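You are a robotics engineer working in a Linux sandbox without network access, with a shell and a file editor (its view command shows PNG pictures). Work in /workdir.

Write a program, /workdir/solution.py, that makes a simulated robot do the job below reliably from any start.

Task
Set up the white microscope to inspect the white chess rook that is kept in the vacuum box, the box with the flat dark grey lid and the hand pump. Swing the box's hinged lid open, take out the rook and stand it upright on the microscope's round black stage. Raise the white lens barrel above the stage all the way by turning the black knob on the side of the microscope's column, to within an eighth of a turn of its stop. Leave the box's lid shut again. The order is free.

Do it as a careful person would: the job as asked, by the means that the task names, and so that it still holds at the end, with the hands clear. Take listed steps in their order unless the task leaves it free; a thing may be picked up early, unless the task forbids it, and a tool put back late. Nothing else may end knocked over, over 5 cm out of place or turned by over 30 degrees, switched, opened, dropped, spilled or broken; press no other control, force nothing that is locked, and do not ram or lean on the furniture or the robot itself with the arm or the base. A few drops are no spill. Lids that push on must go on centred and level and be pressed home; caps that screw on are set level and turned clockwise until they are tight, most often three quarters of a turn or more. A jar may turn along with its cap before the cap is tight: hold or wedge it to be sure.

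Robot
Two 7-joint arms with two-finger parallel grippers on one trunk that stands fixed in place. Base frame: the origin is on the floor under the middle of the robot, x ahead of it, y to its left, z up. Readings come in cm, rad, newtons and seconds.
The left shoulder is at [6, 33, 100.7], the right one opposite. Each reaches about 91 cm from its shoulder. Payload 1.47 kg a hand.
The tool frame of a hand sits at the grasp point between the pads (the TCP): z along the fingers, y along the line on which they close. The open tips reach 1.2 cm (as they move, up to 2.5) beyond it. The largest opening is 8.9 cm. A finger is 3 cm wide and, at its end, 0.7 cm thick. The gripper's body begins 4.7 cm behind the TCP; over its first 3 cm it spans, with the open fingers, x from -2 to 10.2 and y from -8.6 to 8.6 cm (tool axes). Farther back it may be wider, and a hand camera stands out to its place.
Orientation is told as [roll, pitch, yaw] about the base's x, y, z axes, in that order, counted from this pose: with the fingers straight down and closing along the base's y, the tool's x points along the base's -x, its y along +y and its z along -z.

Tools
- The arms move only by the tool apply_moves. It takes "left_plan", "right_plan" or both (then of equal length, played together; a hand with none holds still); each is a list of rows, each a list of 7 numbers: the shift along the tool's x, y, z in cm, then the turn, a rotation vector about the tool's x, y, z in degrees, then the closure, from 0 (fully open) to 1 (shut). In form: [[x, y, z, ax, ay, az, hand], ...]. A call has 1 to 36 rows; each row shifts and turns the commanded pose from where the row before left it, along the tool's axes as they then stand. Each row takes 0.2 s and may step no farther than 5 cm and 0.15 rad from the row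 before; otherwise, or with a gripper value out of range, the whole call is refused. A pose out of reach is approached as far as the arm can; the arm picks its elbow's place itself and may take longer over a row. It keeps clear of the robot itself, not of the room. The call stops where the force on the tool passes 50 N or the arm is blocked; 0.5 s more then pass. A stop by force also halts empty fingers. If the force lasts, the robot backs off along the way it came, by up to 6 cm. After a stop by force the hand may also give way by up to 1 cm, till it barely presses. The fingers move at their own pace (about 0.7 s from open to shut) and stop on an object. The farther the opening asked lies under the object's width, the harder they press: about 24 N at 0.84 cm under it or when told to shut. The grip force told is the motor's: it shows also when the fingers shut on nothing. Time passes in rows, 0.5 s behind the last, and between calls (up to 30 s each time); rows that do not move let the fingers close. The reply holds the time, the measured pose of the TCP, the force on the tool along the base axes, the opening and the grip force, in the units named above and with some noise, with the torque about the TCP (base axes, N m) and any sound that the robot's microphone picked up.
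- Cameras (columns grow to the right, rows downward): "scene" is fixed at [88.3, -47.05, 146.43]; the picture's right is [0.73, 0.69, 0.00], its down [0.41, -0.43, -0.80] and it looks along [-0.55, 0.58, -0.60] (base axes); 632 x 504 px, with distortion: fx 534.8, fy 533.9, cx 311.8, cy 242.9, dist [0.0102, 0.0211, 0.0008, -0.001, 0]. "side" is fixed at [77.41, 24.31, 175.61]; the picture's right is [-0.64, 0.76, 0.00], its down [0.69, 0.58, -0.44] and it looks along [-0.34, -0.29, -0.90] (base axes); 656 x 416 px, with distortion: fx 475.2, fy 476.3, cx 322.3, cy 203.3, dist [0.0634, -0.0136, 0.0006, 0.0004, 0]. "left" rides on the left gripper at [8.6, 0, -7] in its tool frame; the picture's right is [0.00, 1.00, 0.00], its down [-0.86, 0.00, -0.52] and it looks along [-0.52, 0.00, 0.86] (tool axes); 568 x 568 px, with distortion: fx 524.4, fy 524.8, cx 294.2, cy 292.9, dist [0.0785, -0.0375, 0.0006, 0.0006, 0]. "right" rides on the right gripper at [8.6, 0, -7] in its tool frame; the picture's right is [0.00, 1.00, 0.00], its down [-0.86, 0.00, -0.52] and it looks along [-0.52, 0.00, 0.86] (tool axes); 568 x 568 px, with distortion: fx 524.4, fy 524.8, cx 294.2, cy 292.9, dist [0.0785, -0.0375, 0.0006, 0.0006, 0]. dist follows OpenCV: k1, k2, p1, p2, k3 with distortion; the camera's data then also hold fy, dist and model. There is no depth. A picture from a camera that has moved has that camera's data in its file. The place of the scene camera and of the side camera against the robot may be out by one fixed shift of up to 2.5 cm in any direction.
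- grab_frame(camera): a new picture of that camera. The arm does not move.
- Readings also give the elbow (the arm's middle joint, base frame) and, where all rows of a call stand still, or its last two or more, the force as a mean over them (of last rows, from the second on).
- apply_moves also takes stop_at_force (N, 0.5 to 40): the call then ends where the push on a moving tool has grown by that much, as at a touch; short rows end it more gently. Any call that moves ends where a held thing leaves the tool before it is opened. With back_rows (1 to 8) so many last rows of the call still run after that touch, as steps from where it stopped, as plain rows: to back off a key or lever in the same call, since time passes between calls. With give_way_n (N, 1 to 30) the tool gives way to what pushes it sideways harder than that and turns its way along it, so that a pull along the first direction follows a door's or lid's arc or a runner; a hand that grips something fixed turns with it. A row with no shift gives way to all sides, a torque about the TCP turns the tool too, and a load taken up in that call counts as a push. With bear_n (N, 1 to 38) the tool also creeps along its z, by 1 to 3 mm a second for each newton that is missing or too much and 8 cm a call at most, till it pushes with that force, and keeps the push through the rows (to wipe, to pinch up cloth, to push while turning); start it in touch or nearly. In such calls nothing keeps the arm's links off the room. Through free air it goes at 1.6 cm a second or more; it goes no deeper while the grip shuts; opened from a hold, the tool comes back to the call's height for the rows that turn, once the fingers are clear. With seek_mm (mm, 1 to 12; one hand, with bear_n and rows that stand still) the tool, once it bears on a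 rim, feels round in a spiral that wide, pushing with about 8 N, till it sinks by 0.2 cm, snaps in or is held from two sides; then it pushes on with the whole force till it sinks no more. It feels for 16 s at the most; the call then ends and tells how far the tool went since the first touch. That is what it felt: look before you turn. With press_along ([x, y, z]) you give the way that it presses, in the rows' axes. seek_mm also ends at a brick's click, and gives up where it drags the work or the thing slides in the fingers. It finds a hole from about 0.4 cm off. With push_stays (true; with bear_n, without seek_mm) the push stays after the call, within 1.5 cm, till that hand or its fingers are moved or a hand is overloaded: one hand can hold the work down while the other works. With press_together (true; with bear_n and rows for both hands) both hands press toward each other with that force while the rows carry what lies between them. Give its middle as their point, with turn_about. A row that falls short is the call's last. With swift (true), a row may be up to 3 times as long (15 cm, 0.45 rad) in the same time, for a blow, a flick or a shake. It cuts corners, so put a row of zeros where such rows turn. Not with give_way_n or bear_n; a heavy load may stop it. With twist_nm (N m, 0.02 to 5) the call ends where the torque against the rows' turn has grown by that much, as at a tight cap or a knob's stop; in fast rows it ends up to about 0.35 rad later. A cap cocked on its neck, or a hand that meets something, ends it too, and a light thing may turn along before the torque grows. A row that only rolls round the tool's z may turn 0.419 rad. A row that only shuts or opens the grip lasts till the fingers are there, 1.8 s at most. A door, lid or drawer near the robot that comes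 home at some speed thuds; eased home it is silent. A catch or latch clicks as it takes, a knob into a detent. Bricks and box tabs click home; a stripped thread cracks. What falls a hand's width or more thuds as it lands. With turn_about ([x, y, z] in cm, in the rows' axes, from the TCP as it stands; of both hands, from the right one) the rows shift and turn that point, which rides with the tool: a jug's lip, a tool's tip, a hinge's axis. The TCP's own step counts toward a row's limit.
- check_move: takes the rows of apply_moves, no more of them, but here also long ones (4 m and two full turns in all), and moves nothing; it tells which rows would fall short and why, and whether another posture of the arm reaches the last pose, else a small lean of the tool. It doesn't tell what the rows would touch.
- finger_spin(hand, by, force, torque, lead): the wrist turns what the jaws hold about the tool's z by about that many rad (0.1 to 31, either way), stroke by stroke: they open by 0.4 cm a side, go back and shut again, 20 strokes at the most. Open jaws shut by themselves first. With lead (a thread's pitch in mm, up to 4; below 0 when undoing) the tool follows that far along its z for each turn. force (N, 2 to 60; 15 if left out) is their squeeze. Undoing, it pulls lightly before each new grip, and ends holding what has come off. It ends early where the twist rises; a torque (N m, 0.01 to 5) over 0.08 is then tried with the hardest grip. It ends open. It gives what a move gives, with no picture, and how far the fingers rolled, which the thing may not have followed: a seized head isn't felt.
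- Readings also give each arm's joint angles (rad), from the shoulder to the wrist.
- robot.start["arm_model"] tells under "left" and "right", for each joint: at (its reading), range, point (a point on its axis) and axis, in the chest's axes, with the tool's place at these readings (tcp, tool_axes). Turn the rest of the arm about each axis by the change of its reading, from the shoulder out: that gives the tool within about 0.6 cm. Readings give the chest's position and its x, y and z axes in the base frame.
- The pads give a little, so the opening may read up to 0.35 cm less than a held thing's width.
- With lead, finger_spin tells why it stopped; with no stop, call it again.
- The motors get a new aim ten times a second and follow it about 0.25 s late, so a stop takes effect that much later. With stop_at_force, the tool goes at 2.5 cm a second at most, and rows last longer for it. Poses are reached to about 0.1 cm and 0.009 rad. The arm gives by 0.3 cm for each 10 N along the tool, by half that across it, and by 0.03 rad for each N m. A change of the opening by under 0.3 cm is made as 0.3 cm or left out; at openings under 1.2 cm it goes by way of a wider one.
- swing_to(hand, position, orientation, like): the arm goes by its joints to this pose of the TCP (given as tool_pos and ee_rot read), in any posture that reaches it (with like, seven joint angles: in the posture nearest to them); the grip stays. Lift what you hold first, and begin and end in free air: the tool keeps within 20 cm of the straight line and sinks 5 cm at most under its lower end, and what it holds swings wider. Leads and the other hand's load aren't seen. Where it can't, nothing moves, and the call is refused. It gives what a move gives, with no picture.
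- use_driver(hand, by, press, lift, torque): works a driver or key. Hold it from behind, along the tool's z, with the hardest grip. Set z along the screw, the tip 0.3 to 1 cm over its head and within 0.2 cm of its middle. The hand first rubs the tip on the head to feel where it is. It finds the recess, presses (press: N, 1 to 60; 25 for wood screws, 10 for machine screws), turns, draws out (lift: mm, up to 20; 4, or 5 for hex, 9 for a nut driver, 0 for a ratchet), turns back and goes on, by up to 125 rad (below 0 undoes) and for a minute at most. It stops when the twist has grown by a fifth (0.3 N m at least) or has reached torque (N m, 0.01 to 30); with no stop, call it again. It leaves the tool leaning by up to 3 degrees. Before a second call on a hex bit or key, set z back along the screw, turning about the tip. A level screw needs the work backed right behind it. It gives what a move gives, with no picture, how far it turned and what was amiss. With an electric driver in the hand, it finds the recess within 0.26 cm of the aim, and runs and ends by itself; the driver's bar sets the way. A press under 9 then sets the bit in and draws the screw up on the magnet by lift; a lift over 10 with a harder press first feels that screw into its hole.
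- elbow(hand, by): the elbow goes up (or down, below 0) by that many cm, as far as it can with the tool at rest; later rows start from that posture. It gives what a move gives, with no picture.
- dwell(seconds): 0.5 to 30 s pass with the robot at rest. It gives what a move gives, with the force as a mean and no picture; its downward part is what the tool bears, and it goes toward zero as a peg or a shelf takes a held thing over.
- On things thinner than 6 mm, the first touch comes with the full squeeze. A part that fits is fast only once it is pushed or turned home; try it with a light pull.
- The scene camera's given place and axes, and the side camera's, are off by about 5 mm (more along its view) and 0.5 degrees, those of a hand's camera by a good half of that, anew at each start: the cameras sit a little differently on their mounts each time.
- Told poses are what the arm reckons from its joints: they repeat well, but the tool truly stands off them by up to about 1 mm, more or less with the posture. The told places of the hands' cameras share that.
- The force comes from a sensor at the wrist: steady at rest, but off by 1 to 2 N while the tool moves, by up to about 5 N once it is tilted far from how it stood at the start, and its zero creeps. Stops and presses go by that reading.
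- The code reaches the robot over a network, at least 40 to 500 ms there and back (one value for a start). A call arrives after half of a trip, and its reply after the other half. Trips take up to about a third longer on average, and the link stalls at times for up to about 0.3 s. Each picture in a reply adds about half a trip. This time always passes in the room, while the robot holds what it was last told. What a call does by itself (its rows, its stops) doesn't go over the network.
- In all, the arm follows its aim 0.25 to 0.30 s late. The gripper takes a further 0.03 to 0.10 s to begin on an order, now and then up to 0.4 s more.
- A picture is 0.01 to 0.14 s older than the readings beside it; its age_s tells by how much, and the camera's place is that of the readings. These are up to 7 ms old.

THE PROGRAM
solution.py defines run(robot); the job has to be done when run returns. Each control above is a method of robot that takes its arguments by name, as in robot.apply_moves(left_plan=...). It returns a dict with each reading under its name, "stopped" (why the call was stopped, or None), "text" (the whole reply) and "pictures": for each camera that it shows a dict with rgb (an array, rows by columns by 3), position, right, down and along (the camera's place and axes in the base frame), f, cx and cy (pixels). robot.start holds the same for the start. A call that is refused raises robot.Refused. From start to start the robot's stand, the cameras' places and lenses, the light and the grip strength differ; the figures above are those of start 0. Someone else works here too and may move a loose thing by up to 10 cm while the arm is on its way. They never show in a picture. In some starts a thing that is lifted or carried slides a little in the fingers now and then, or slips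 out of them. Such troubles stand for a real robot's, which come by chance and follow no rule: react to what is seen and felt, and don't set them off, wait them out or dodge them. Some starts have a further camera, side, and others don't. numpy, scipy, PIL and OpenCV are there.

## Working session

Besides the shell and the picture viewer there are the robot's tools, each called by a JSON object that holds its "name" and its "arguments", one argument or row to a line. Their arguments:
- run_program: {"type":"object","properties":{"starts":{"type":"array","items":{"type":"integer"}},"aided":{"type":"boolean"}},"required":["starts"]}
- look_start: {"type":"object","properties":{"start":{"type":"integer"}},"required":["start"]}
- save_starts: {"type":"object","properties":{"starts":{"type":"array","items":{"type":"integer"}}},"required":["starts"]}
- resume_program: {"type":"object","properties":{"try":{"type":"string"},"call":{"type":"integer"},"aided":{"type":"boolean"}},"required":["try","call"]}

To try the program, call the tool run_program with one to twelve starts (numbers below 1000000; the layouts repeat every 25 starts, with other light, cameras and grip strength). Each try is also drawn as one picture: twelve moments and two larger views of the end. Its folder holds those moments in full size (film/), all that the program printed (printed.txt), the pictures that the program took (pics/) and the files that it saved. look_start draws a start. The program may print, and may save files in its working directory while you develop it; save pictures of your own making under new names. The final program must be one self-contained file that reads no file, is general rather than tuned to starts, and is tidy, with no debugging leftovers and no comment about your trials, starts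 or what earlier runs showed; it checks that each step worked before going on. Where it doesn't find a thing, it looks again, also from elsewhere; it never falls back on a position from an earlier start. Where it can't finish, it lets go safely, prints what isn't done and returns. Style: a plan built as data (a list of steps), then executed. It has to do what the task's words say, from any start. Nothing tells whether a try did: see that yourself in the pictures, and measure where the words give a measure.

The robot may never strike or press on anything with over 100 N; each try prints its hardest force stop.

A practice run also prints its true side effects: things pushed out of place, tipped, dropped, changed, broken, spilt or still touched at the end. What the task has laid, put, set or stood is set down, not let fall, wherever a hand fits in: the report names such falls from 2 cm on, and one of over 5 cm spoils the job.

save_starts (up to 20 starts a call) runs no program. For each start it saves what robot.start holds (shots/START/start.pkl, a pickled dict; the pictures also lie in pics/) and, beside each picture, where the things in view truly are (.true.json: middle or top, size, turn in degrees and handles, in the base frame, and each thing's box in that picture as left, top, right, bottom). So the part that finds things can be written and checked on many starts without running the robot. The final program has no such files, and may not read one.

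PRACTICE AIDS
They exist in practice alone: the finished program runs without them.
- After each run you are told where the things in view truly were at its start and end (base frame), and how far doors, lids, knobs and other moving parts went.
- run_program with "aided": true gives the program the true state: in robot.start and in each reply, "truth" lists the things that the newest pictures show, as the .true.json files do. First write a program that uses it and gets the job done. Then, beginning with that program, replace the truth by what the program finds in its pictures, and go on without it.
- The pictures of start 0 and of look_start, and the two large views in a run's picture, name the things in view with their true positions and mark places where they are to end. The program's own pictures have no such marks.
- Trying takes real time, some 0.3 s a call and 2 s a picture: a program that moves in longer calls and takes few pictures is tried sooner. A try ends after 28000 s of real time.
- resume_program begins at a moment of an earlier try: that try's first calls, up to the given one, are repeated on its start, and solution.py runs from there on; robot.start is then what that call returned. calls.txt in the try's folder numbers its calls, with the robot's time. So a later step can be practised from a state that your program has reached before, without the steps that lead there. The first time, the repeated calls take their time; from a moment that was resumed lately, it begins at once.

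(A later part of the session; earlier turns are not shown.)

```bash
cd /workdir; cat src/a_*.py src/b_*.py src/c_*.py
```

```text
"""Set up the microscope for the chess rook that is kept in the vacuum box.

The right hand does the work and the looking.  The microscope, the box and the
rook are known by their shapes alone; where they are is found by fitting those
shapes' outlines to the hand camera's pictures.  Every motion is checked for
clearance against the fitted shapes before it is made.  The job is the list
PLAN at the end of this file.

Lengths are in cm, angles in degrees (joint angles in rad), poses are 4x4
matrices in the base frame.
"""
import itertools
from collections import namedtuple
from functools import lru_cache

import cv2
import numpy as np
from scipy.optimize import least_squares
from scipy.spatial.transform import Rotation


class Setback(Exception):
    """A step did not work out this time."""


# ---------------------------------------------------------------- poses

def shift(x=0.0, y=0.0, z=0.0):
    pose = np.eye(4)
    pose[:3, 3] = x, y, z
    return pose


def turn(axis, degrees):
    i, j = {"x": (1, 2), "y": (2, 0), "z": (0, 1)}[axis]
    cos, sin = np.cos(np.radians(degrees)), np.sin(np.radians(degrees))
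    pose = np.eye(4)
    pose[[i, i, j, j], [i, j, i, j]] = cos, -sin, sin, cos
    return pose


def pose_of(position, axes):
    pose = shift(*position)
    pose[:3, :3] = axes
    return pose


def pointing(position, z, x):
    """The pose at a position with this z axis, and its x axis as near to this x as can be."""
    z = unit(z)
    y = unit(np.cross(z, x))
    return pose_of(position, np.stack([np.cross(y, z), y, z], axis=1))


def to_base(pose, points):
    return np.asarray(points) @ pose[:3, :3].T + pose[:3, 3]


def to_own(pose, points):
    return (np.asarray(points) - pose[:3, 3]) @ pose[:3, :3]


def to_each(poses, points):
    """A point for each of the poses, or one for them all, in the base frame."""
    return (poses[:, :3, :3] @ np.asarray(points, float)[..., None])[..., 0] + poses[:, :3, 3]


def unit(vectors):
    vectors = np.asarray(vectors, float)
    return vectors / np.maximum(np.linalg.norm(vectors, axis=-1, keepdims=True), 1e-9)


def turn_between(start, end):
    """The rotation vector from one pose to another, in the first one's axes."""
    return Rotation.from_matrix(start[:3, :3].T @ end[:3, :3]).as_rotvec()


def gap(start, end):
    return np.linalg.norm(end[:3, 3] - start[:3, 3])


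def subdivide(poses, step, angle):
    """The straight way through the poses, in pieces of at most step cm and angle rad."""
    way = [poses[0]]
    for start, end in zip(poses, poses[1:]):
        rotation = turn_between(start, end)
        count = int(max(gap(start, end) / step, np.linalg.norm(rotation) / angle)) + 1
        for share in np.arange(1, count + 1) / count:
            way.append(pose_of(start[:3, 3] + share * (end[:3, 3] - start[:3, 3]),
                               start[:3, :3] @ Rotation.from_rotvec(share * rotation).as_matrix()))
    return way


# ---------------------------------------------------------------- shapes

# A part is a block or a drum (a cylinder along its own z).  Its shade tells how its
# outline stands out: LIGHT, DARK, either way (PLAIN), or not to be relied on (None).
Part = namedtuple("Part", "name pose half drum bevel shade opaque")
LIGHT, DARK, PLAIN = 1, -1, 0


def block(name, xs, ys, zs, bevel=0.0, shade=None, opaque=True):
    spans = np.array([xs, ys, zs], float)
    half = tuple((spans[:, 1] - spans[:, 0]) / 2)
    return Part(name, shift(*spans.mean(axis=1)), half, False, bevel, shade, opaque)


def drum(name, centre, radius, length, along="z", shade=None, opaque=True):
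    lie = turn("x", 90) if along == "y" else np.eye(4)
    return Part(name, shift(*centre) @ lie, (radius, radius, length / 2), True, 0.0, shade, opaque)


def moved(pose, parts):
    return [part._replace(pose=pose @ part.pose) for part in parts]


def distance(part, points):
    """How far points lie outside a part; below zero inside it."""
    own = np.abs(to_own(part.pose, points))
    if part.drum:
        over = np.stack([np.hypot(own[..., 0], own[..., 1]), own[..., 2]], axis=-1) - part.half[1:]
    else:
        over = own - part.half + part.bevel
    return np.linalg.norm(np.maximum(over, 0), axis=-1) + np.minimum(over.max(axis=-1), 0) - part.bevel


@lru_cache(maxsize=None)
def rim_points(half, is_drum, bevel):
    """Points along a part's edges, in its own frame; their hull is the part."""
    if is_drum:
        angles = np.linspace(0, 2 * np.pi, 40, endpoint=False)
        ring = np.stack([np.cos(angles), np.sin(angles)], axis=1) * half[0]
        return np.array([[*xy, z] for xy in ring for z in (-half[2], half[2])])
    grid = np.array(list(itertools.product(np.linspace(-1, 1, 7), repeat=3)))
    edges = grid[(np.abs(grid) == 1).sum(axis=1) >= 2] * (np.array(half) - bevel)
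    ball = unit(list(itertools.product((-1, 0, 1), repeat=3))) * bevel
    return np.unique((edges[:, None] + ball).reshape(-1, 3), axis=0)


class Thing:
    """A known shape.  Its state is x, y, z, heading, and the setting of its one joint."""

    GRAIN = 0.5  # the distance between the points of its outline

    def __init__(self, state):
        self.state = np.array(state, float)

    @property
    def position(self):
        return self.state[:3]

    @property
    def frame(self):
        return shift(*self.position) @ turn("z", self.state[3])

    def parts(self):
        return moved(self.frame, self.own_parts(self.state[4]))

    def at(self, x, y, z):
        return to_base(self.frame, (x, y, z))

    def with_joint(self, setting):
        return type(self)([*self.state[:4], setting])


class Microscope(Thing):
    """Origin on the bench under the stage's middle, x toward the column; joint: the barrel's rise."""

    name = "microscope"
    STAGE_HEIGHT, STAGE_RADIUS = 3.0, 4.5
    KNOB_FACE, KNOB_WIDTH = (10.5, -6.0, 15.0), 3.9
    FULL_RISE = 3.6
    # Marks are places (x, y, z, weight) that show the colour or, with a weight below zero, do not.
    COLOUR = "light"
    MARKS = ([(x, y, 3, 1) for x, y in [(-9, 0), (-9, 4), (-9, 8), (-3, -8.3), (0, 6), (0, 8.3), (0, -6), (-6, 0),
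                                        (5, -8.3), (11.8, -8.3), (5, 8.3), (-4.3, -4.3)]]
             + [(x, y, 3, -2) for x, y in [(-3.5, 0), (0, -3.5), (0, 3.5), (-2.5, -2.5), (-2.5, 2.5), (-7, -7.2)]]
             + [(x, y, 3, -1) for x, y in [(-13, -6), (-13, 6), (-7, -12), (2, -12), (11, -12), (-7, 12)]])

    @staticmethod
    def own_parts(rise):
        head = [drum("barrel", (0, 0, 15.15), 2.5, 7.4, shade=PLAIN),
                drum("lens", (0, 0, 10.05), 1.67, 2.8, shade=DARK),
                block("bracket", (2.3, 8.9), (-1.63, 1.63), (13.45, 16.9), 0.4, PLAIN)]
        return [block("foot", (-10, 13), (-9.5, 9.5), (0, 3), 0.7, LIGHT),
                drum("stage", (0, 0, 3.0), 4.46, 0.02, shade=DARK),
                drum("lamp", (-7.5, 7.25, 3.0), 0.3, 0.02, shade=DARK),
                block("switch", (-8.7, -6.2), (-7.9, -6.5), (3, 5.6)),
                drum("column", (10.5, 0, 18), 1.3, 30, shade=PLAIN),
                drum("knob", (10.5, -4.83, 15), 1.95, 2.3, "y", DARK),
                block("screen", (6.5, 12.5), (-9, 9), (26, 37.5)),
                *moved(shift(z=rise), head)]


class VacuumBox(Thing):
    """Origin on the bench under the chamber's middle, x toward the hinge; joint: the lid's angle."""

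    name = "vacuum box"
    FLOOR_HEIGHT, INSIDE = 1.6, 11.2
    HINGE = (12.0, 0.0, 10.4)
    TAB_REACH = 26.4
    COLOUR = "grey"
    MARKS = ([(-8.5, -16.2, 5.7, -5)]
             + [(x, y, 5.7, 1) for x, y in [(-11, -16), (-5.5, -16), (-6, -18.5), (-8.5, -13)]]
             + [(x, y, 1.6, 1) for x in (-11, -1, 10) for y in (-8, 1, 11)]
             + [(x, y, 0, -1) for x, y in [(-14, -17), (-14, -8), (-14, 1), (-14, 11), (-10, 15), (0, 15), (10, 15),
                                           (-10, -22), (-4, -22)]])

    def contains(self, point):
        return np.abs(to_own(self.frame, point)[:2]).max() < self.INSIDE

    @classmethod
    def own_parts(cls, angle):
        lid = [block("lid", (-24, 0), (-12, 12), (0, 0.8), 0.2, PLAIN),
               block("gasket", (-24, -0.2), (-12, 12), (-0.3, 0), shade=PLAIN),
               block("tab", (-cls.TAB_REACH, -23.8), (-2.1, 2.1), (0.1, 0.7), 0.15, PLAIN)]
        sides = [(-12, -cls.INSIDE), (cls.INSIDE, 12)]
        walls = ([block("wall", side, (-12, 12), (1.6, 10.4), opaque=False) for side in sides]
                 + [block("wall", (-12, 12), side, (1.6, 10.4), opaque=False) for side in sides])
        return [block("plate", (-12.5, 12.5), (-20, 13), (0, 1.6), 0.5, PLAIN),
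                block("console", (-12, 2), (-19.75, -12.75), (1.6, 5), 0.4, PLAIN),
                drum("button", (-8.45, -16.25, 5.35), 0.8, 0.7, shade=PLAIN),
                drum("pump", (7, -16.5, 7.3), 2.0, 11.4, shade=PLAIN),
                drum("pump handle", (7, -16.5, 16), 1.0, 6.9, "y", PLAIN),
                *walls, *moved(shift(*cls.HINGE) @ turn("y", angle), lid)]


class Rook(Thing):
    """Origin in its middle; joint: how far its crown leans from the vertical, toward its heading."""

    name = "rook"
    GRAIN = 0.25
    RADIUS, HEIGHT = 1.55, 5.2

    @property
    def stands(self):
        return self.state[4] == 0

    @property
    def lies(self):
        return self.state[4] == 90

    @property
    def pose(self):
        """Its own frame, with z toward the crown."""
        return self.frame @ turn("y", self.state[4])

    @staticmethod
    def own_parts(lean):
        return moved(turn("y", lean), [drum("rook", (0, 0, -2.3), 1.7, 0.55, shade=PLAIN),
                                       drum("rook", (0, 0, -0.3), 1.03, 3.4, shade=PLAIN),
                                       drum("rook", (0, 0, 1.95), 1.38, 1.2, shade=PLAIN)])


# ---------------------------------------------------------------- the hand's shape

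FULL_OPENING = 8.9
HAND_CAMERA = pose_of((8.6, 0, -7), np.array([[0, -0.854, -0.52], [1, 0, 0], [0, -0.52, 0.854]]))


def finger_tip(opening):
    """How far the finger tips reach beyond the TCP: the fingers ride on 5.5 cm links."""
    return np.sqrt(5.5 ** 2 - (opening / 2 - 0.9) ** 2) - 3.0


def finger_parts(opening):
    tip, pad = finger_tip(opening), opening / 2
    finger = [block("pad", (-1.5, 1.5), (pad, pad + 0.7), (tip - 4.5, tip)),
              block("finger", (-1.5, 1.5), (pad + 0.3, pad + 1.3), (tip - 4.5, tip - 1.8)),
              block("knuckle", (-1.7, 1.7), (pad, pad + 3.4), (tip - 7, tip - 3.6))]
    return finger + moved(turn("z", 180), finger)


def chain(start, end, radius):
    """Balls (x, y, z, radius) that fill a rod."""
    count = int(np.linalg.norm(np.subtract(end, start)) / max(radius, 0.8)) + 2
    return [(*centre, radius) for centre in np.linspace(start, end, count)]


@lru_cache(maxsize=None)
def hand_balls(opening):
    """Balls that fill the fingers, the gripper's body, the camera and the wrist, in the tool's frame."""
    tip, pad = finger_tip(opening), opening / 2
    elbow = np.interp(opening, (0, 3, 5.5, 8.9), (4.4, 5.6, 6.6, 7.7)), min(-4.2, -2.4 - pad)
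    finger = [ball for x in (-1.15, 0, 1.15)
              for ball in chain((x, pad + 0.35, tip - 0.35), (x, pad + 0.35, tip - 2), 0.35)]
    for x in (-0.7, 0.7):
        corners = [(x, pad + 0.7, tip - 2.6), (x, pad + 1.1, tip - 4.6), (x, pad + 2.6, tip - 6.1), (x, *elbow)]
        finger += [ball for start, end in zip(corners, corners[1:]) for ball in chain(start, end, 1.0)[:-1]]
    finger += chain((0, *elbow), (0, 3.5, -9.5), 1.5)
    body = (chain((0, -3, -6.5), (0, 3, -6.5), 2.3) + chain((0, -2, -9), (0, 2, -9), 3.3)
            + chain((0, -1.5, -12), (0, 1.5, -12), 3.9) + chain((0, 0, -19), (0, 0, -25), 4.5)
            + chain((9, 0, -9), (3.8, 0, -12.5), 1.5) + [(9.5, 0, -8.2, 2.4), (0, 0, -16.5, 5.5)])
    return np.vstack([finger, np.multiply(finger, (1, -1, 1, 1)), body])


# ---------------------------------------------------------------- seeing

class View:
    """A picture without its distortion, the camera's pose, and the pixels that no finger hides."""

    def __init__(self, picture, tool, opening):
        self.focus = np.array([picture["f"], picture.get("fy", picture["f"])])
        self.centre = np.array([picture["cx"], picture["cy"]])
        lens = np.array([[self.focus[0], 0, self.centre[0]], [0, self.focus[1], self.centre[1]], [0, 0, 1]])
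        bend = np.array(picture.get("dist", np.zeros(5)), float)
        rgb = np.asarray(picture["rgb"], np.float32) / 255
        self.image = cv2.GaussianBlur(cv2.undistort(rgb, lens, bend), (0, 0), 0.8)
        axes = np.array([picture["right"], picture["down"], picture["along"]], float).T
        self.pose = pose_of(picture["position"], Rotation.from_matrix(axes).as_matrix())
        self.free = (cv2.undistort(np.ones(rgb.shape[:2], np.float32), lens, bend) > 0.99).astype(np.uint8)
        for part in moved(tool, finger_parts(opening)):
            pixels, depth = self.project(to_base(part.pose, rim_points(part.half, part.drum, part.bevel)))
            cv2.fillConvexPoly(self.free, cv2.convexHull(pixels[depth > 1].astype(np.int32)), 0)
        self.free = cv2.erode(self.free, np.ones((21, 21), np.uint8), borderValue=0)

    def project(self, points, correction=np.eye(4)):
        own = to_own(self.pose @ correction, points)
        depth = own[..., 2]
        return own[..., :2] / np.maximum(depth, 0.5)[..., None] * self.focus + self.centre, depth

    def colour(self, name):
        """A layer from -1 to 1 that tells whether each pixel is "light" or "grey"; 0 where unseen."""
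        smooth = cv2.GaussianBlur(self.image, (0, 0), 2) + 0.03
        if name == "light":
            layer = smooth.min(axis=2) / np.percentile(smooth.min(axis=2), 98)
        else:
            coolness = smooth[..., 1] / smooth[..., 0]
            layer = cv2.erode(0.7 + 8 * (coolness - np.median(coolness[self.free > 0])), np.ones((7, 7)))
        return (2 * np.clip(layer, 0, 1) - 1) * self.free


def read(layer, pixels):
    """A layer's values at the nearest pixels; those outside the picture read its border."""
    rows = np.clip(pixels[..., 1] + 0.5, 0, layer.shape[0] - 1).astype(np.intp)
    columns = np.clip(pixels[..., 0] + 0.5, 0, layer.shape[1] - 1).astype(np.intp)
    return layer[rows, columns]


# Points on a thing's outline in one view: the part of each, its place in that part and in the room,
# and the outward step in the picture in which misfits are counted (a pixel, or more from close by).
Outline = namedtuple("Outline", "numbers places points steps")
RAY = np.concatenate([np.arange(0.25, 3, 0.35), np.arange(3, 24, 0.8)])


def outline(thing, view, others):
    """The visible outline.  Parts of the same name blend, so only their common outline counts."""
    parts, columns = thing.parts(), [(np.zeros(0, int), np.zeros((0, 3)), np.zeros((0, 3)), np.zeros((0, 2)))]
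    for number, part in enumerate(parts):
        rim = rim_points(part.half, part.drum, part.bevel)
        pixels, depth = view.project(to_base(part.pose, rim))
        rim, pixels, depth = rim[depth > 2], pixels[depth > 2], depth[depth > 2]
        if part.shade is None or len(rim) < 3:
            continue
        first = cv2.convexHull(pixels.astype(np.float32), returnPoints=False).ravel()
        second = np.roll(first, -1)
        sides = pixels[second] - pixels[first]
        lengths = np.linalg.norm(sides, axis=1) * np.minimum(depth[first], depth[second]) / view.focus[0]
        ends = np.cumsum(lengths)
        marks = np.arange(thing.GRAIN / 2, ends[-1], thing.GRAIN)
        side = np.searchsorted(ends, marks)
        share = ((ends[side] - marks) / lengths[side])[:, None]
        places = rim[first[side]] * share + rim[second[side]] * (1 - share)
        points = to_base(part.pose, places)
        pixels, depth = view.project(points)
        steps = unit(sides[side])[:, ::-1] * (1, -1) * np.clip(25 / depth, 1, 3)[:, None]
        seen = np.flatnonzero(read(view.free, pixels))
        for other in [*parts, *others]:
            if other is not part and other.opaque:
                for way in (RAY, -RAY) if other.name == part.name else (RAY,):
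                    rays = points[seen, None] + unit(view.pose[:3, 3] - points[seen])[:, None] * way[:, None]
                    seen = seen[(distance(other, rays) > 0.02 * np.minimum(RAY, 10) - 0.01).all(axis=1)]
        columns.append((np.full(len(seen), number), places[seen], points[seen], steps[seen]))
    return Outline(*map(np.concatenate, zip(*columns)))


def nearest_edges(thing, view, line, reach):
    """For each outline point: how many steps out the picture's edge lies, and how clear it is (0 to 1)."""
    if len(line.points) == 0:
        return np.zeros(0), np.zeros(0)
    offsets = np.arange(-reach - 2, reach + 2.1, 0.5)
    out, along = line.steps[:, None], line.steps[:, None, ::-1] * (1, -1)
    grid = view.project(line.points)[0][:, None] + out * offsets[:, None]
    strips = np.mean([cv2.remap(view.image, (grid + side * along).astype(np.float32), None, cv2.INTER_LINEAR,
                                borderMode=cv2.BORDER_REPLICATE) for side in (-2, 0, 2)], axis=0)
    change = strips[:, :-4] - strips[:, 4:]
    lighter_inside = change.mean(axis=2)
    strength = np.abs(lighter_inside) + 2 * np.linalg.norm(change - lighter_inside[..., None], axis=2)
    strength *= lighter_inside * np.array([part.shade or 0 for part in thing.parts()])[line.numbers, None] >= 0
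    before, here, after = strength[:, :-2], strength[:, 1:-1], strength[:, 2:]
    offsets = offsets[3:-3]
    contrast = (here >= before) * (here > after) * here / (strips.mean(axis=(1, 2))[:, None] + 0.1)
    best = np.arange(len(grid)), (np.sqrt(contrast) * np.exp(-(offsets / reach) ** 2)).argmax(axis=1)
    peak = 0.25 * (after - before)[best] / np.maximum((2 * here - before - after)[best], 1e-6)
    return offsets[best[1]] + np.clip(peak, -0.25, 0.25), np.clip(contrast[best] / 0.08 - 0.4, 0, 1)


def agreement(thing, view, others=()):
    """The share of the outline that lies on edges.  Small parts count for more than their length."""
    line = outline(thing, view, others)
    offsets, clear = nearest_edges(thing, view, line, 4)
    weights = 1 / np.sqrt(np.bincount(line.numbers)[line.numbers])
    return (weights * clear * np.exp(-(offsets / 2.5) ** 2)).sum() / max(weights.sum(), 11)


def small_motion(values):
    return pose_of(values[:3], Rotation.from_rotvec(values[3:], degrees=True).as_matrix())


def fit(thing, doubt, views, others=(), reaches=(14, 7, 4, 3), seat_doubt=0.0):
    """Fit a thing's state to the views; doubt tells how far each of its values may be off.

    With a seat_doubt (cm and degrees), the error of the camera's seat on the hand is fitted too,
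    and the views are corrected for it.  That correction is returned beside the thing.
    """
    doubt = np.concatenate([doubt, np.full(6, seat_doubt)])
    free = np.flatnonzero(doubt)
    guess, told, kind = np.concatenate([thing.state, np.zeros(6)]), [view.pose for view in views], type(thing)

    def unpack(scaled):
        values = guess.copy()
        values[free] += scaled * doubt[free]
        return kind(values[:5]), small_motion(values[5:])

    def misfit(scaled, matches, tolerance):
        trial, trial_seat = unpack(scaled)
        poses, errors = np.array([part.pose for part in trial.parts()]), [scaled]
        for view, line, edges, clear in matches:
            pixels = view.project(to_each(poses[line.numbers], line.places), np.linalg.inv(seat) @ trial_seat)[0]
            off = ((pixels - edges) * line.steps).sum(axis=1) / (line.steps ** 2).sum(axis=1) / tolerance
            errors.append(np.sqrt(clear * np.log1p(off ** 2)) * np.sign(off))
        return np.concatenate(errors)

    scaled, seat = np.zeros(len(free)), np.eye(4)
    for reach in reaches:
        matches = []
        for view in views:
            line = outline(thing, view, others)
            offsets, clear = nearest_edges(thing, view, line, reach)
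            matches.append((view, line, view.project(line.points)[0] + line.steps * offsets[:, None], clear))
        scaled = least_squares(misfit, scaled, args=(matches, reach / 4), max_nfev=12).x
        thing, seat = unpack(scaled)
        for view, pose in zip(views, told):
            view.pose = pose @ seat
    return thing, seat


def best_fit(guesses, doubt, view, others=(), reaches=(14, 7, 4, 3), least=0.55):
    """The guess that agrees best with the view once it is fitted, or None if none reaches the least."""
    best = None
    for guess in guesses:
        thing, _ = fit(guess, doubt, [view], others, reaches)
        share = agreement(thing, view, others)
        if share > least:
            least, best = share, thing
        if share > 0.88:
            break
    return best


def level_grid(xs, ys, height):
    return np.stack(np.meshgrid(xs, ys, float(height), indexing="ij"), axis=-1)[:, :, 0]


def search(kind, view, heights, setting=0.0):
    """Find the microscope or the box by its marks, anywhere on a bench of one of these heights."""
    layer, marks, scored = view.colour(kind.COLOUR), np.array(kind.MARKS, float), []
    for height in heights:
        grid = level_grid(np.arange(0, 120), np.arange(-80, 80), height)
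        maps = {z: read(layer, view.project(grid + (0, 0, z))[0]) for z in set(marks[:, 2])}
        for heading in range(-180, 180, 5):
            offsets = np.rint(to_base(turn("z", heading), marks[:, :3])).astype(int)
            score = sum(weight * np.roll(maps[z], (-dx, -dy), axis=(0, 1))
                        for (dx, dy, _), (_, _, z, weight) in zip(offsets, marks))
            score = cv2.GaussianBlur(score, (0, 0), 0.7)
            scored.append((score.max(), *grid.reshape(-1, 3)[score.argmax()], heading, setting))
    guesses = []
    for _, *state in sorted(scored, reverse=True):
        if all(np.abs((state - other.state) / (4, 4, 7, 20, 1)).max() > 1 for other in guesses):
            guesses.append(kind(state))
    return best_fit(guesses[:8], (3, 3, 3, 8, 0), view, reaches=(20, 12, 7, 4, 3), least=0.68)


def light_blobs(view, middle, radius):
    """Places on a level around the middle that look small and lighter than their surroundings, clearest first."""
    grid = level_grid(*[np.arange(-radius - 4, radius + 4, 0.25)] * 2, 0) + middle
    pixels = view.project(grid)[0]
    level = np.sqrt(read(view.image.min(axis=2), pixels))
    surround = cv2.morphologyEx(level, cv2.MORPH_OPEN, cv2.getStructuringElement(cv2.MORPH_ELLIPSE, (19, 19)))
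    blob = cv2.GaussianBlur((level - surround) * read(view.free, pixels), (0, 0), 3.5)
    peaks = (blob == cv2.dilate(blob, np.ones((13, 13)))) & (blob > 0.03)
    peaks &= np.linalg.norm(grid - middle, axis=2) < radius
    return grid[peaks][np.argsort(-blob[peaks])]


def slide(rook, view, others):
    """Slide a guess at the rook over the level around it: the best score of its outline, and the rook there."""
    line = outline(rook, view, others)
    moves = level_grid(*[np.arange(-2.4, 2.5, 0.2)] * 2, 0).reshape(-1, 1, 3)
    pixels, level = view.project(line.points + moves)[0], np.sqrt(view.image.min(axis=2))
    contrast = read(level, pixels - 3 * line.steps) - read(level, pixels + 3 * line.steps)
    score = np.tanh(np.maximum(contrast, -0.4 * contrast) / 0.1) * read(view.free, pixels)
    score = score.sum(axis=1) / max(len(line.points), 45)
    return score.max(), Rook(rook.state + (*moves[score.argmax(), 0], 0, 0))


def best_rook(guesses, view, others):
    """The guess at the rook that fits the view best, or None if none is convincing."""
    best, least = None, 1.25
    for score, rook in sorted((slide(guess, view, others) for guess in guesses), key=lambda pair: -pair[0])[:5]:
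        rook, _ = fit(rook, (0.5, 0.5, 0, 0 if rook.stands else 15, 0), [view], others, (7, 4, 3))
        score += agreement(rook, view, others)
        if score > least:
            best, least = rook, score
    return best
```

```bash
cd /workdir; cat src/d_*.py
```

```text
# ---------------------------------------------------------------- planning the arm's way

LEAST_ROOM, TRAVEL_ROOM = 0.2, 2.0


def room(centres, radii, obstacles):
    """For each set of balls, the least distance to any obstacle."""
    return np.min([(distance(part, centres) - radii).min(axis=-1) for part in obstacles], axis=0)


def carried(tools, balls):
    return np.einsum("nij,kj->nki", tools[:, :3, :3], balls[:, :3]) + tools[:, None, :3, 3]


class Arm:
    """The right arm's kinematics and bulk.  All methods take many postures at once."""

    def __init__(self, start):
        model = start["arm_model"]["right"]
        chest = pose_of(start["chest position"], np.transpose(start["chest axes"]))
        self.axes = unit(model["axis"]) @ chest[:3, :3].T
        self.points = to_base(chest, model["point"])
        self.tool = chest @ pose_of(model["tcp"], np.transpose(model["tool_axes"]))
        self.zero = np.array(model["at"])
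        self.low, self.high = np.transpose(model["range"])

    def forward(self, postures):
        """The tool's pose, and a point on and the direction of each joint's axis."""
        motion, points, axes = np.tile(np.eye(4), (len(postures), 1, 1)), [], []
        for axis, point, angles in zip(self.axes, self.points, (postures - self.zero).T):
            points.append(motion[:, :3, :3] @ point + motion[:, :3, 3])
            axes.append(motion[:, :3, :3] @ axis)
            motion[:, :3, :3] = motion[:, :3, :3] @ Rotation.from_rotvec(angles[:, None] * axis).as_matrix()
            motion[:, :3, 3] = points[-1] - motion[:, :3, :3] @ point
        return motion @ self.tool, np.stack(points, axis=1), np.stack(axes, axis=1)

    def strain(self, postures):
        """Each joint's share in how awkward a posture is: near a limit, elbow swung out, wrist bent back."""
        strain = ((2 * postures - self.low - self.high) / (self.high - self.low)) ** 6
        strain[:, 2] += 0.3 * postures[:, 2] ** 2
        strain[:, 5] += np.minimum(postures[:, 5] - 0.3, 0) ** 2
        return strain

    def inverse(self, targets, postures, rounds, easing=0.0):
        """Postures near the given ones that reach the targets, and whether they do."""
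        for _ in range(rounds):
            tools, points, axes = self.forward(postures)
            turning = Rotation.from_matrix(targets[..., :3, :3] @ tools[:, :3, :3].transpose(0, 2, 1)).as_rotvec()
            error = np.hstack([(targets[..., :3, 3] - tools[:, :3, 3]) / 20, turning])
            effect = np.dstack([np.cross(axes, tools[:, None, :3, 3] - points) / 20, axes])
            wish = easing * (self.strain(postures - 0.01) - self.strain(postures + 0.01)) / 0.02
            rest = error - np.einsum("nji,nj->ni", effect, wish)
            normal = effect.transpose(0, 2, 1) @ effect + 1e-3 * np.eye(6)
            step = wish + (effect @ np.linalg.solve(normal, rest[..., None]))[..., 0]
            step /= np.maximum(np.abs(step).max(axis=1, keepdims=True) / 0.4, 1)
            postures = np.clip(postures + step, self.low + 0.08, self.high - 0.08)
        return postures, np.linalg.norm(error, axis=1) < 0.01

    def room(self, postures, balls, obstacles):
        tools, points, axes = self.forward(postures)
        corners = [to_each(tools, (0, 0, -24.7)), points[:, 5], points[:, 5] - 24 * axes[:, 4], points[:, 3]]
        links = np.concatenate([np.linspace(a, b, 7, axis=1) for a, b in zip(corners, corners[1:])], axis=1)
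        radii = np.concatenate([balls[:, 3], np.repeat((4.7, 5.2, 6.0), 7)])
        return room(np.concatenate([carried(tools, balls), links], axis=1), radii, obstacles)

    def rate(self, stroke, now, balls, obstacles):
        """The cost of the best posture from which the arm can follow a stroke, and that posture."""
        seeds = [now] + [(0.6, 0.6, 0, 1.5, twist, 1.0, roll) for twist in (-1.8, 0, 1.8) for roll in (-2, 0, 2)]
        postures, able = self.inverse(stroke[0], np.array(seeds, float), 30, easing=0.3)
        way = [postures]
        for pose in subdivide(stroke, 3, 0.2)[1:]:
            postures, reached = self.inverse(pose, postures, 3)
            able &= reached
            way.append(postures)
        options = [(np.inf, None)]
        for track in np.stack(way, axis=1)[able]:
            least = self.room(track, balls, obstacles).min()
            if least >= LEAST_ROOM:
                options.append((1 / min(least + 0.3, 2) + self.strain(track).sum(axis=1).max()
                                + 0.15 * np.abs(track[0] - now).sum(), track[0]))
        return min(options, key=lambda option: option[0])

    def choose(self, strokes, now, balls, obstacles):
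        """Those strokes (lists of poses) that can be made, best first, each with the posture to begin in."""
        rooms = [room(carried(np.array(subdivide(stroke, 2, 0.2)), balls), balls[:, 3], obstacles).min()
                 for stroke in strokes]
        rated = [(*self.rate(stroke, now, balls, obstacles), stroke)
                 for stroke, least in zip(strokes, rooms) if least >= LEAST_ROOM]
        rated.sort(key=lambda option: option[0])
        return [(stroke, posture) for cost, posture, stroke in rated if cost < np.inf]

    def route(self, start, goal, balls, obstacles):
        """Postures that lead from start to goal with room to spare, or None."""
        detours = [(shares, shift(back * size, 0, up * size))
                   for size in (3, 6, 10, 15, 22, 30) for back, up in ((0, 1), (-0.7, 0.7), (-1, 0))
                   for shares in ((0.5,), (0.2, 0.8), (0, 0.5), (0.5, 1), (0, 0.5, 1))]
        for shares, aside in [((0.5,), np.eye(4)), *detours]:
            vias = start + np.outer(shares, goal - start)
            vias, reached = self.inverse(aside @ self.forward(vias)[0], vias, 12)
            stations = [start, *vias, goal]
            if reached.all() and self.is_clear(stations, balls, obstacles):
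                return stations
        return None

    def is_clear(self, stations, balls, obstacles):
        track = np.vstack([stations[0]] + [between(a, b, 0.025) for a, b in zip(stations, stations[1:])])
        rooms = self.room(track, balls, obstacles)
        gone = np.concatenate([[0], np.cumsum(np.linalg.norm(np.diff(track, axis=0), axis=1))])
        wanted = np.minimum(rooms[0] + 3 * gone, rooms[-1] + 3 * (gone[-1] - gone)) - 0.2
        return bool(np.all(rooms >= np.minimum(wanted, TRAVEL_ROOM)))


def between(start, end, step):
    """Postures from behind start up to end, no joint turning by more than step from one to the next."""
    return np.linspace(start, end, int(np.abs(end - start).max() / step) + 2)[1:]


# ---------------------------------------------------------------- driving a hand

FINGERS_DOWN = np.diag([-1.0, 1.0, -1.0])


def roll_pitch_yaw(pose):
    axes = pose[:3, :3] @ FINGERS_DOWN
    yaw = np.arctan2(axes[1, 0], axes[0, 0])
    rest = turn("z", -np.degrees(yaw))[:3, :3] @ axes
    return [float(angle) for angle in (np.arctan2(-rest[1, 2], rest[1, 1]), np.arctan2(-rest[2, 0], rest[0, 0]), yaw)]


class Hand:
    """One hand of the robot, with its latest readings."""

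    def __init__(self, robot, side):
        self.robot, self.side, self.readings = robot, side, robot.start
        self.asked = FULL_OPENING if self.opening > FULL_OPENING - 0.3 else self.opening
        self.camera_seat = np.eye(4)

    def reading(self, name):
        return np.array(self.readings[f"{self.side}_{name}"], float)

    @property
    def pose(self):
        axes = Rotation.from_euler("xyz", self.reading("ee_rot")).as_matrix() @ FINGERS_DOWN
        return pose_of(self.reading("tool_pos"), axes)

    @property
    def posture(self):
        return self.reading("joint angles")

    @property
    def opening(self):
        return float(self.reading("gripper_width"))

    def play(self, steps, **stops):
        rows = [[*map(float, step), float(1 - self.asked / FULL_OPENING)] for step in steps]
        for first in range(0, len(rows), 36):
            self.readings = self.robot.apply_moves(**{f"{self.side}_plan": rows[first:first + 36]}, **stops)
            if self.readings["stopped"]:
                return True
        return False

    def roll(self, degrees, step, **stops):
        """Turn about the fingers' own direction; tell whether something ended the turn early."""
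        count = int(abs(degrees) / step) + 1
        return self.play([(0, 0, 0, 0, 0, degrees / count)] * count, **stops)

    def feel(self, *poses, step=2.5, **stops):
        """Move straight through the poses; tell whether something ended the move early."""
        way = subdivide([self.pose, *poses], step, 0.12)
        return self.play([(*to_own(a, b[:3, 3]), *np.degrees(turn_between(a, b))) for a, b in zip(way, way[1:])],
                         **stops)

    def move(self, *poses, **pace):
        self.feel(*poses, **pace)
        self.check_arrival(poses[-1])

    def swing(self, pose, posture):
        self.readings = self.robot.swing_to(hand=self.side, position=pose[:3, 3].tolist(),
                                            orientation=roll_pitch_yaw(pose), like=posture.tolist())
        self.check_arrival(pose)

    def check_arrival(self, pose):
        if self.readings["stopped"] or gap(self.pose, pose) > 1:
            raise Setback(f"the hand did not get where it should ({self.readings['stopped'] or 'out of reach'})")

    def grip(self, opening):
        if opening != self.asked:
            self.asked = opening
            self.play(np.zeros((2, 6)))

    def view(self):
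        view = View(self.robot.grab_frame(camera=self.side)["pictures"][self.side], self.pose, self.opening)
        view.pose = view.pose @ self.camera_seat
        return view
```

```bash
cd /workdir; sed -n 1,290p src/e_*.py
```

```text
# ---------------------------------------------------------------- where the hand goes

PARKING = (30, 42, 125)
LOOKOUTS = [(x, y, 126) for x in (30, 42) for y in (-18, 0, 18)]
BENCH_HEIGHTS = np.arange(62, 87, 3)
KNOB_OPENING, KNOB_STROKE, KNOB_ENTRY = 5.6, 110, shift(x=3.5, z=-4)
LID_GAP, LID_SHUT, LID_OPEN = 3.5, -1.2, 99
FLANK_TILT = 76
BENCH_SPOTS = [(0, -15), (-3, -15), (3, -16), (-3, -19), (0, -13), (-6, -14)]  # in the microscope's frame
SEARCH_BY_BOX = [(0, 0), (-18, 0), (-18, -24), (2, 20), (20, 18)]
SEARCH_BY_MICROSCOPE = [(0, 0), (-2, -18), (24, -16), (22, 4), (0, 16)]


def aim(eye, target, up):
    """The tool's pose that has the camera at eye look at target, with the picture's top toward up."""
    along = np.subtract(target, eye)
    return pointing(eye, along, np.cross(along, up)) @ np.linalg.inv(HAND_CAMERA)


def looks_from_above(eye, target):
    return [[aim(eye, target, turn("z", heading)[:3, 0])] for heading in range(0, 360, 30)]


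def knob_pose(microscope):
    return microscope.frame @ pointing(microscope.KNOB_FACE, (0, 1, 0), (0, 0, 1))


def lid_pose(box, angle, swerve):
    """The fingers, a little apart, above and below the tab of a lid that stands at this angle.

    While the lid is low they come in from the side by the swerve, which keeps the wrist bent.
    """
    pitch, swerve = np.interp(angle, (0, 100), (38, 60)), np.interp(angle, (50, 100), (swerve, 0))
    along, _, across = turn("y", pitch)[:3, :3].T
    to_hinge = turn("y", angle)[:3, 0]
    lower_tip = (box.HINGE - box.TAB_REACH * to_hinge
                 + np.interp(angle, (8, 25), (1.8, 3.7)) * (along if angle < pitch else to_hinge))
    between_tips = box.frame @ pointing(lower_tip + across * LID_GAP / 2, along, (0, 1, 0))
    return between_tips @ turn("y", swerve) @ shift(z=-finger_tip(LID_GAP) - 1.5 * abs(np.radians(swerve)))


def lid_stroke(box, goal, swerve):
    """Entry, arc and exit that take the lid to the goal, slowest where it is nearly shut."""
    start = LID_SHUT if box.state[4] < 3 else box.state[4] - 0.5
    angles = LID_SHUT + np.linspace(*np.cbrt([start - LID_SHUT, goal - LID_SHUT]), 72) ** 3
    arc = [lid_pose(box, angle, swerve) for angle in angles]
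    return [arc[0] @ shift(z=-6.5), *arc, arc[-1] @ shift(z=-6.5)]


def lid_opening(angle):
    """The fingers come to and leave a raised lid wider apart than they carry it."""
    return LID_GAP + 2 * (angle > 30)


def grasps(rook, tilts, depth, spins=(0,)):
    """Strokes (entry, grasp, lifted) that take the rook across its width, all round its axis.

    The tilt counts from straight onto the crown, and the finger tips reach past the rook's middle by
    about the depth.  The camera is on the crown's side unless spun round.
    """
    return strokes_round(rook, [shift(z=0.9 if rook.lies or rook.stands else -0.9) @ turn("y", 180 - tilt) @ turn("z", 180 + spin)
                                @ shift(z=depth - 1.5) for tilt, spin in itertools.product(tilts, spins)])


def flank_grasps(rook):
    return grasps(rook, [FLANK_TILT], 0.9) if rook.stands else []


def top_grasps(rook):
    """Ways to take the rook from above, the best first: strokes, the width they hold, the fingers' opening."""
    if rook.lies:
        tiers = [grasps(rook, tilts, -0.1, (0, 180)) for tilts in ([60, 45], [90, 105, 120], [30, 135])]
    elif rook.stands:
        tiers = [grasps(rook, [0], 1.8), *(grasps(rook, [tilt, -tilt], 0) for tilt in (0, 15, 30))]
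    else:
        tiers = [grasps(rook, [180 - tilt], 0, (0, 180)) for tilt in (45, 30, 15, 0)]
    ways = [(strokes, 2 * Rook.RADIUS, opening) for strokes in tiers for opening in (5.5, 4.3)]
    if rook.lies:
        ends = [pointing((-1.6, 0, 0), (1, 0, 0), (0, side, 0)) for side in (-1, 1)]
        ways += [(strokes_round(rook, ends), Rook.HEIGHT, opening) for opening in (7.2, 6.2)]
    return ways


def strokes_round(rook, poses):
    poses = [rook.pose @ turn("z", roll) @ pose for pose in poses for roll in range(0, 360, 15)]
    return [[shift(z=4) @ pose @ shift(z=-5), pose, shift(z=11 if pose[2, 2] < -0.4 else 4.5) @ pose] for pose in poses]


def set_downs(place, lean, rook_in_tool):
    """Strokes (entry, hover, down, withdrawn) that bring the held rook's middle to a place."""
    poses = [Rook([*place, heading, lean]).pose @ np.linalg.inv(rook_in_tool) for heading in range(0, 360, 6)]
    return [[shift(z=3) @ pose @ shift(z=-6), shift(z=1.8) @ pose, pose, shift(z=3) @ pose @ shift(z=-6)]
            for pose in poses]


# ---------------------------------------------------------------- the job

Hold = namedtuple("Hold", "rook_in_tool width opening by_flank")


class Job:
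    """What is known of the bench, and the actions that the plan's steps name."""

    def __init__(self, robot):
        self.robot, self.arm = robot, Arm(robot.start)
        self.hand, self.other_hand = Hand(robot, "right"), Hand(robot, "left")
        self.microscope = self.box = self.rook = self.hold = None
        self.rook_last_at, self.bumps = None, []
        self.rook_flank_free = self.camera_checked = self.looked_over = False

    # -- the room

    def fixtures(self):
        return self.microscope.parts() + self.box.parts()

    def surroundings(self):
        """The bench, the rest of the robot, and the unexamined ground beside and behind the things."""
        corners = np.vstack([to_base(part.pose, rim_points(part.half, part.drum, part.bevel))
                             for part in self.fixtures() if part.name in ("foot", "plate")])
        if self.rook_last_at is not None:
            corners = np.vstack([corners, self.rook_last_at + (5, -5, 0)])
        (front, right, _), (back, left, _) = corners.min(axis=0), corners.max(axis=0)
        bench = self.microscope.position[2]
        clutter = (bench, bench + 30)
        return [block("bench", (-50, 200), (-200, 200), (0, bench)),
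                block("clutter", (back + 4, 200), (-200, 200), clutter),
                block("clutter", (front, 200), (-200, right - 4), clutter),
                block("clutter", (front, 200), (left + 12, 200), clutter),
                drum("mast", (0, 0, 120), 6, 120), drum("left arm", (6, 35, 120), 14, 120),
                drum("left hand", np.add(PARKING, (0, 0, 25)), 12, 56)]

    def obstacles(self, spare=()):
        parts = self.fixtures() + self.surroundings() + self.bumps
        if self.rook:
            parts += moved(self.rook.pose, [drum("rook", (0, 0, 0), Rook.RADIUS, Rook.HEIGHT)])
        return [part for part in parts if part.name not in spare]

    def balls(self, opening):
        balls = hand_balls(round(opening, 1))
        if self.hold:
            centres = to_base(self.hold.rook_in_tool, [(0, 0, -1), (0, 0, 0), (0, 0, 1)])
            balls = np.vstack([balls, np.column_stack([centres, np.full(3, 1.7)])])
        return balls

    def support(self, point):
        """The height of whatever would carry the rook at this place."""
        under = [part.pose[2, 3] + part.half[2] for part in self.fixtures() if part.name in ("foot", "plate")
                 and distance(part, (*point[:2], part.pose[2, 3])) < 0]
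        return max(under, default=self.microscope.position[2])

    # -- getting about

    def options(self, strokes, opening, spare=()):
        return self.arm.choose(strokes, self.hand.posture, hand_balls(opening), self.obstacles(spare))

    def go_to(self, options, opening):
        """Travel to the beginning of the best stroke that can be reached, and return that stroke."""
        narrow = self.hold.width if self.hold else min(opening, self.hand.opening)
        for stroke, posture in options[:4]:
            stations = self.arm.route(self.hand.posture, posture, self.balls(narrow), self.obstacles())
            if stations:
                break
        else:
            raise Setback("there is no clear way for the arm")
        if not self.hold and opening < self.hand.opening:
            self.hand.grip(opening)
        postures = np.vstack([between(start, end, 0.8) for start, end in zip(stations, stations[1:])])
        for pose, posture in zip([*self.arm.forward(postures)[0][:-1], stroke[0]], postures):
            if np.abs(posture - self.hand.posture).max() > 0.02 or pose is stroke[0]:
                self.hand.swing(pose, posture)
                self.check_hold()
        if not self.hold:
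            self.hand.grip(opening)
        return stroke

    def look(self, looks):
        self.go_to(self.options(looks, FULL_OPENING), FULL_OPENING)
        return self.hand.view()

    # -- finding the microscope and the box

    def survey(self):
        for hand in self.other_hand, self.hand:
            self.spot_things(hand.view())
        self.other_hand.move(pose_of(PARKING, FINGERS_DOWN), step=4)
        for lookout in LOOKOUTS:
            if self.microscope and self.box:
                break
            self.hand.move(pose_of(lookout, FINGERS_DOWN), step=4)
            self.spot_things(self.hand.view())
        if not (self.microscope and self.box):
            raise Setback(f"the {'vacuum box' if self.microscope else 'microscope'} is not to be seen")

    def spot_things(self, view):
        self.microscope = self.microscope or search(Microscope, view, BENCH_HEIGHTS)
        self.box = self.box or search(VacuumBox, view, BENCH_HEIGHTS)

    def follow(self, thing, view, doubt, settings=()):
        """The thing as this view shows it: about where it was, or else wherever it has been put."""
        others = [part for other in (self.microscope, self.box) if other is not thing for part in other.parts()]
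        guesses = [thing, *map(thing.with_joint, settings)]
        found = best_fit(guesses, doubt, view, others) or search(type(thing), view, thing.state[2:3], thing.state[4])
        if found is None:
            raise Setback(f"the {thing.name} is not to be made out")
        return found

    def microscope_looks(self, number):
        eye, target, up = [((-20, -14, 39), (2, 0, 7), (-1, 0.3, 0)), ((-4, -20, 37), (2, 0, 7), (0, 1, 0)),
                           ((2, -26, 29), (4, 0, 10), (0, 0, 1))][number]
        return [[self.microscope.frame @ turn("z", swerve) @ aim(eye, target, up)] for swerve in (0, -12, 12)]

    def check_camera(self):
        """Look at the microscope from three sides, and learn from that how the camera sits on the hand."""
        views = []
        for number in range(3):
            views.append(self.look(self.microscope_looks(number)))
            self.microscope = self.follow(self.microscope, views[-1], (2, 2, 1, 5, 0.5), (1.2, 2.4, 3.6))
        microscope, seat = fit(self.microscope, (1, 1, 1, 2, 0.5), views, reaches=(14, 10, 7, 4, 3), seat_doubt=0.3)
        if min(agreement(microscope, view) for view in views) < 0.65:
            raise Setback("the three views of the microscope do not agree")
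        self.microscope, self.hand.camera_seat = microscope, self.hand.camera_seat @ seat
        self.box.state[2] = microscope.position[2]
        self.camera_checked = True

    def look_at_microscope(self):
        view = self.look(self.microscope_looks(2))
        self.microscope = self.follow(self.microscope, view, (2, 2, 0, 5, 1), (3.6, 2.4, 1.2, 0))
        return view

    def look_at_box(self):
        view = self.look(looks_from_above(self.box.at(-19, -1, 46), self.box.at(-1, -3, 6)))
        self.box = self.follow(self.box, view, (2, 2, 0, 5, 3), (0, LID_OPEN))
        return view

    def confirm(self, thing, doubt, settings=()):
        """Look once more from just before the touch; the thing must still be where it was."""
        found = self.follow(thing, self.hand.view(), doubt, settings)
        if np.abs((found.state - thing.state)[[0, 1, 3]] / (1.5, 1.5, 4)).max() > 1:
            raise Setback(f"the {thing.name} has moved")
        return found

    # -- the barrel

    def raise_barrel(self):
        hand = self.hand
        self.look_at_microscope()
        knob = knob_pose(self.microscope)
        stroke = [knob @ KNOB_ENTRY, knob, knob @ turn("z", KNOB_STROKE)]
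        self.go_to(self.options([stroke], KNOB_OPENING), KNOB_OPENING)
        self.microscope = self.confirm(self.microscope, (0.5, 0.5, 0, 1, 0.3))
        knob = knob_pose(self.microscope)
        try:
            hand.move(knob @ KNOB_ENTRY)
            hand.move(knob, step=1, stop_at_force=8)
            for _ in range(5):
                hand.grip(0)
                if abs(hand.opening - Microscope.KNOB_WIDTH) > 0.5:
                    raise Setback("the knob is not between the fingers")
                at_stop = hand.roll(KNOB_STROKE, step=4, twist_nm=0.25)
                hand.grip(KNOB_OPENING)
                hand.roll(np.degrees(turn_between(hand.pose, knob)[2]), step=10)
                if at_stop:
                    break
        finally:
            hand.grip(KNOB_OPENING)
            hand.feel(knob @ KNOB_ENTRY)
        self.microscope = self.microscope.with_joint(Microscope.FULL_RISE)
        self.look_at_microscope()

    # -- the lid

    def swing_lid(self, goal):
        hand = self.hand
        self.look_at_box()
        angle = self.box.state[4]
        if abs(angle - max(goal, 0)) < 1.5:
            return
        for swerve in (-15, 0, 15):
            options = self.options([lid_stroke(self.box, goal, swerve)], LID_GAP, ("lid", "gasket", "tab", "wall"))
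            if options:
                break
        self.go_to(options, lid_opening(angle))
        self.box = self.confirm(self.box, (0.5, 0.5, 0, 1, 1), angle + np.array([-1.5, 1.5, 3]))
        entry, *arc, _ = lid_stroke(self.box, goal, swerve)
        try:
            hand.move(entry)
            hand.move(arc[0], step=1.5, stop_at_force=8)
            hand.grip(LID_GAP)
```

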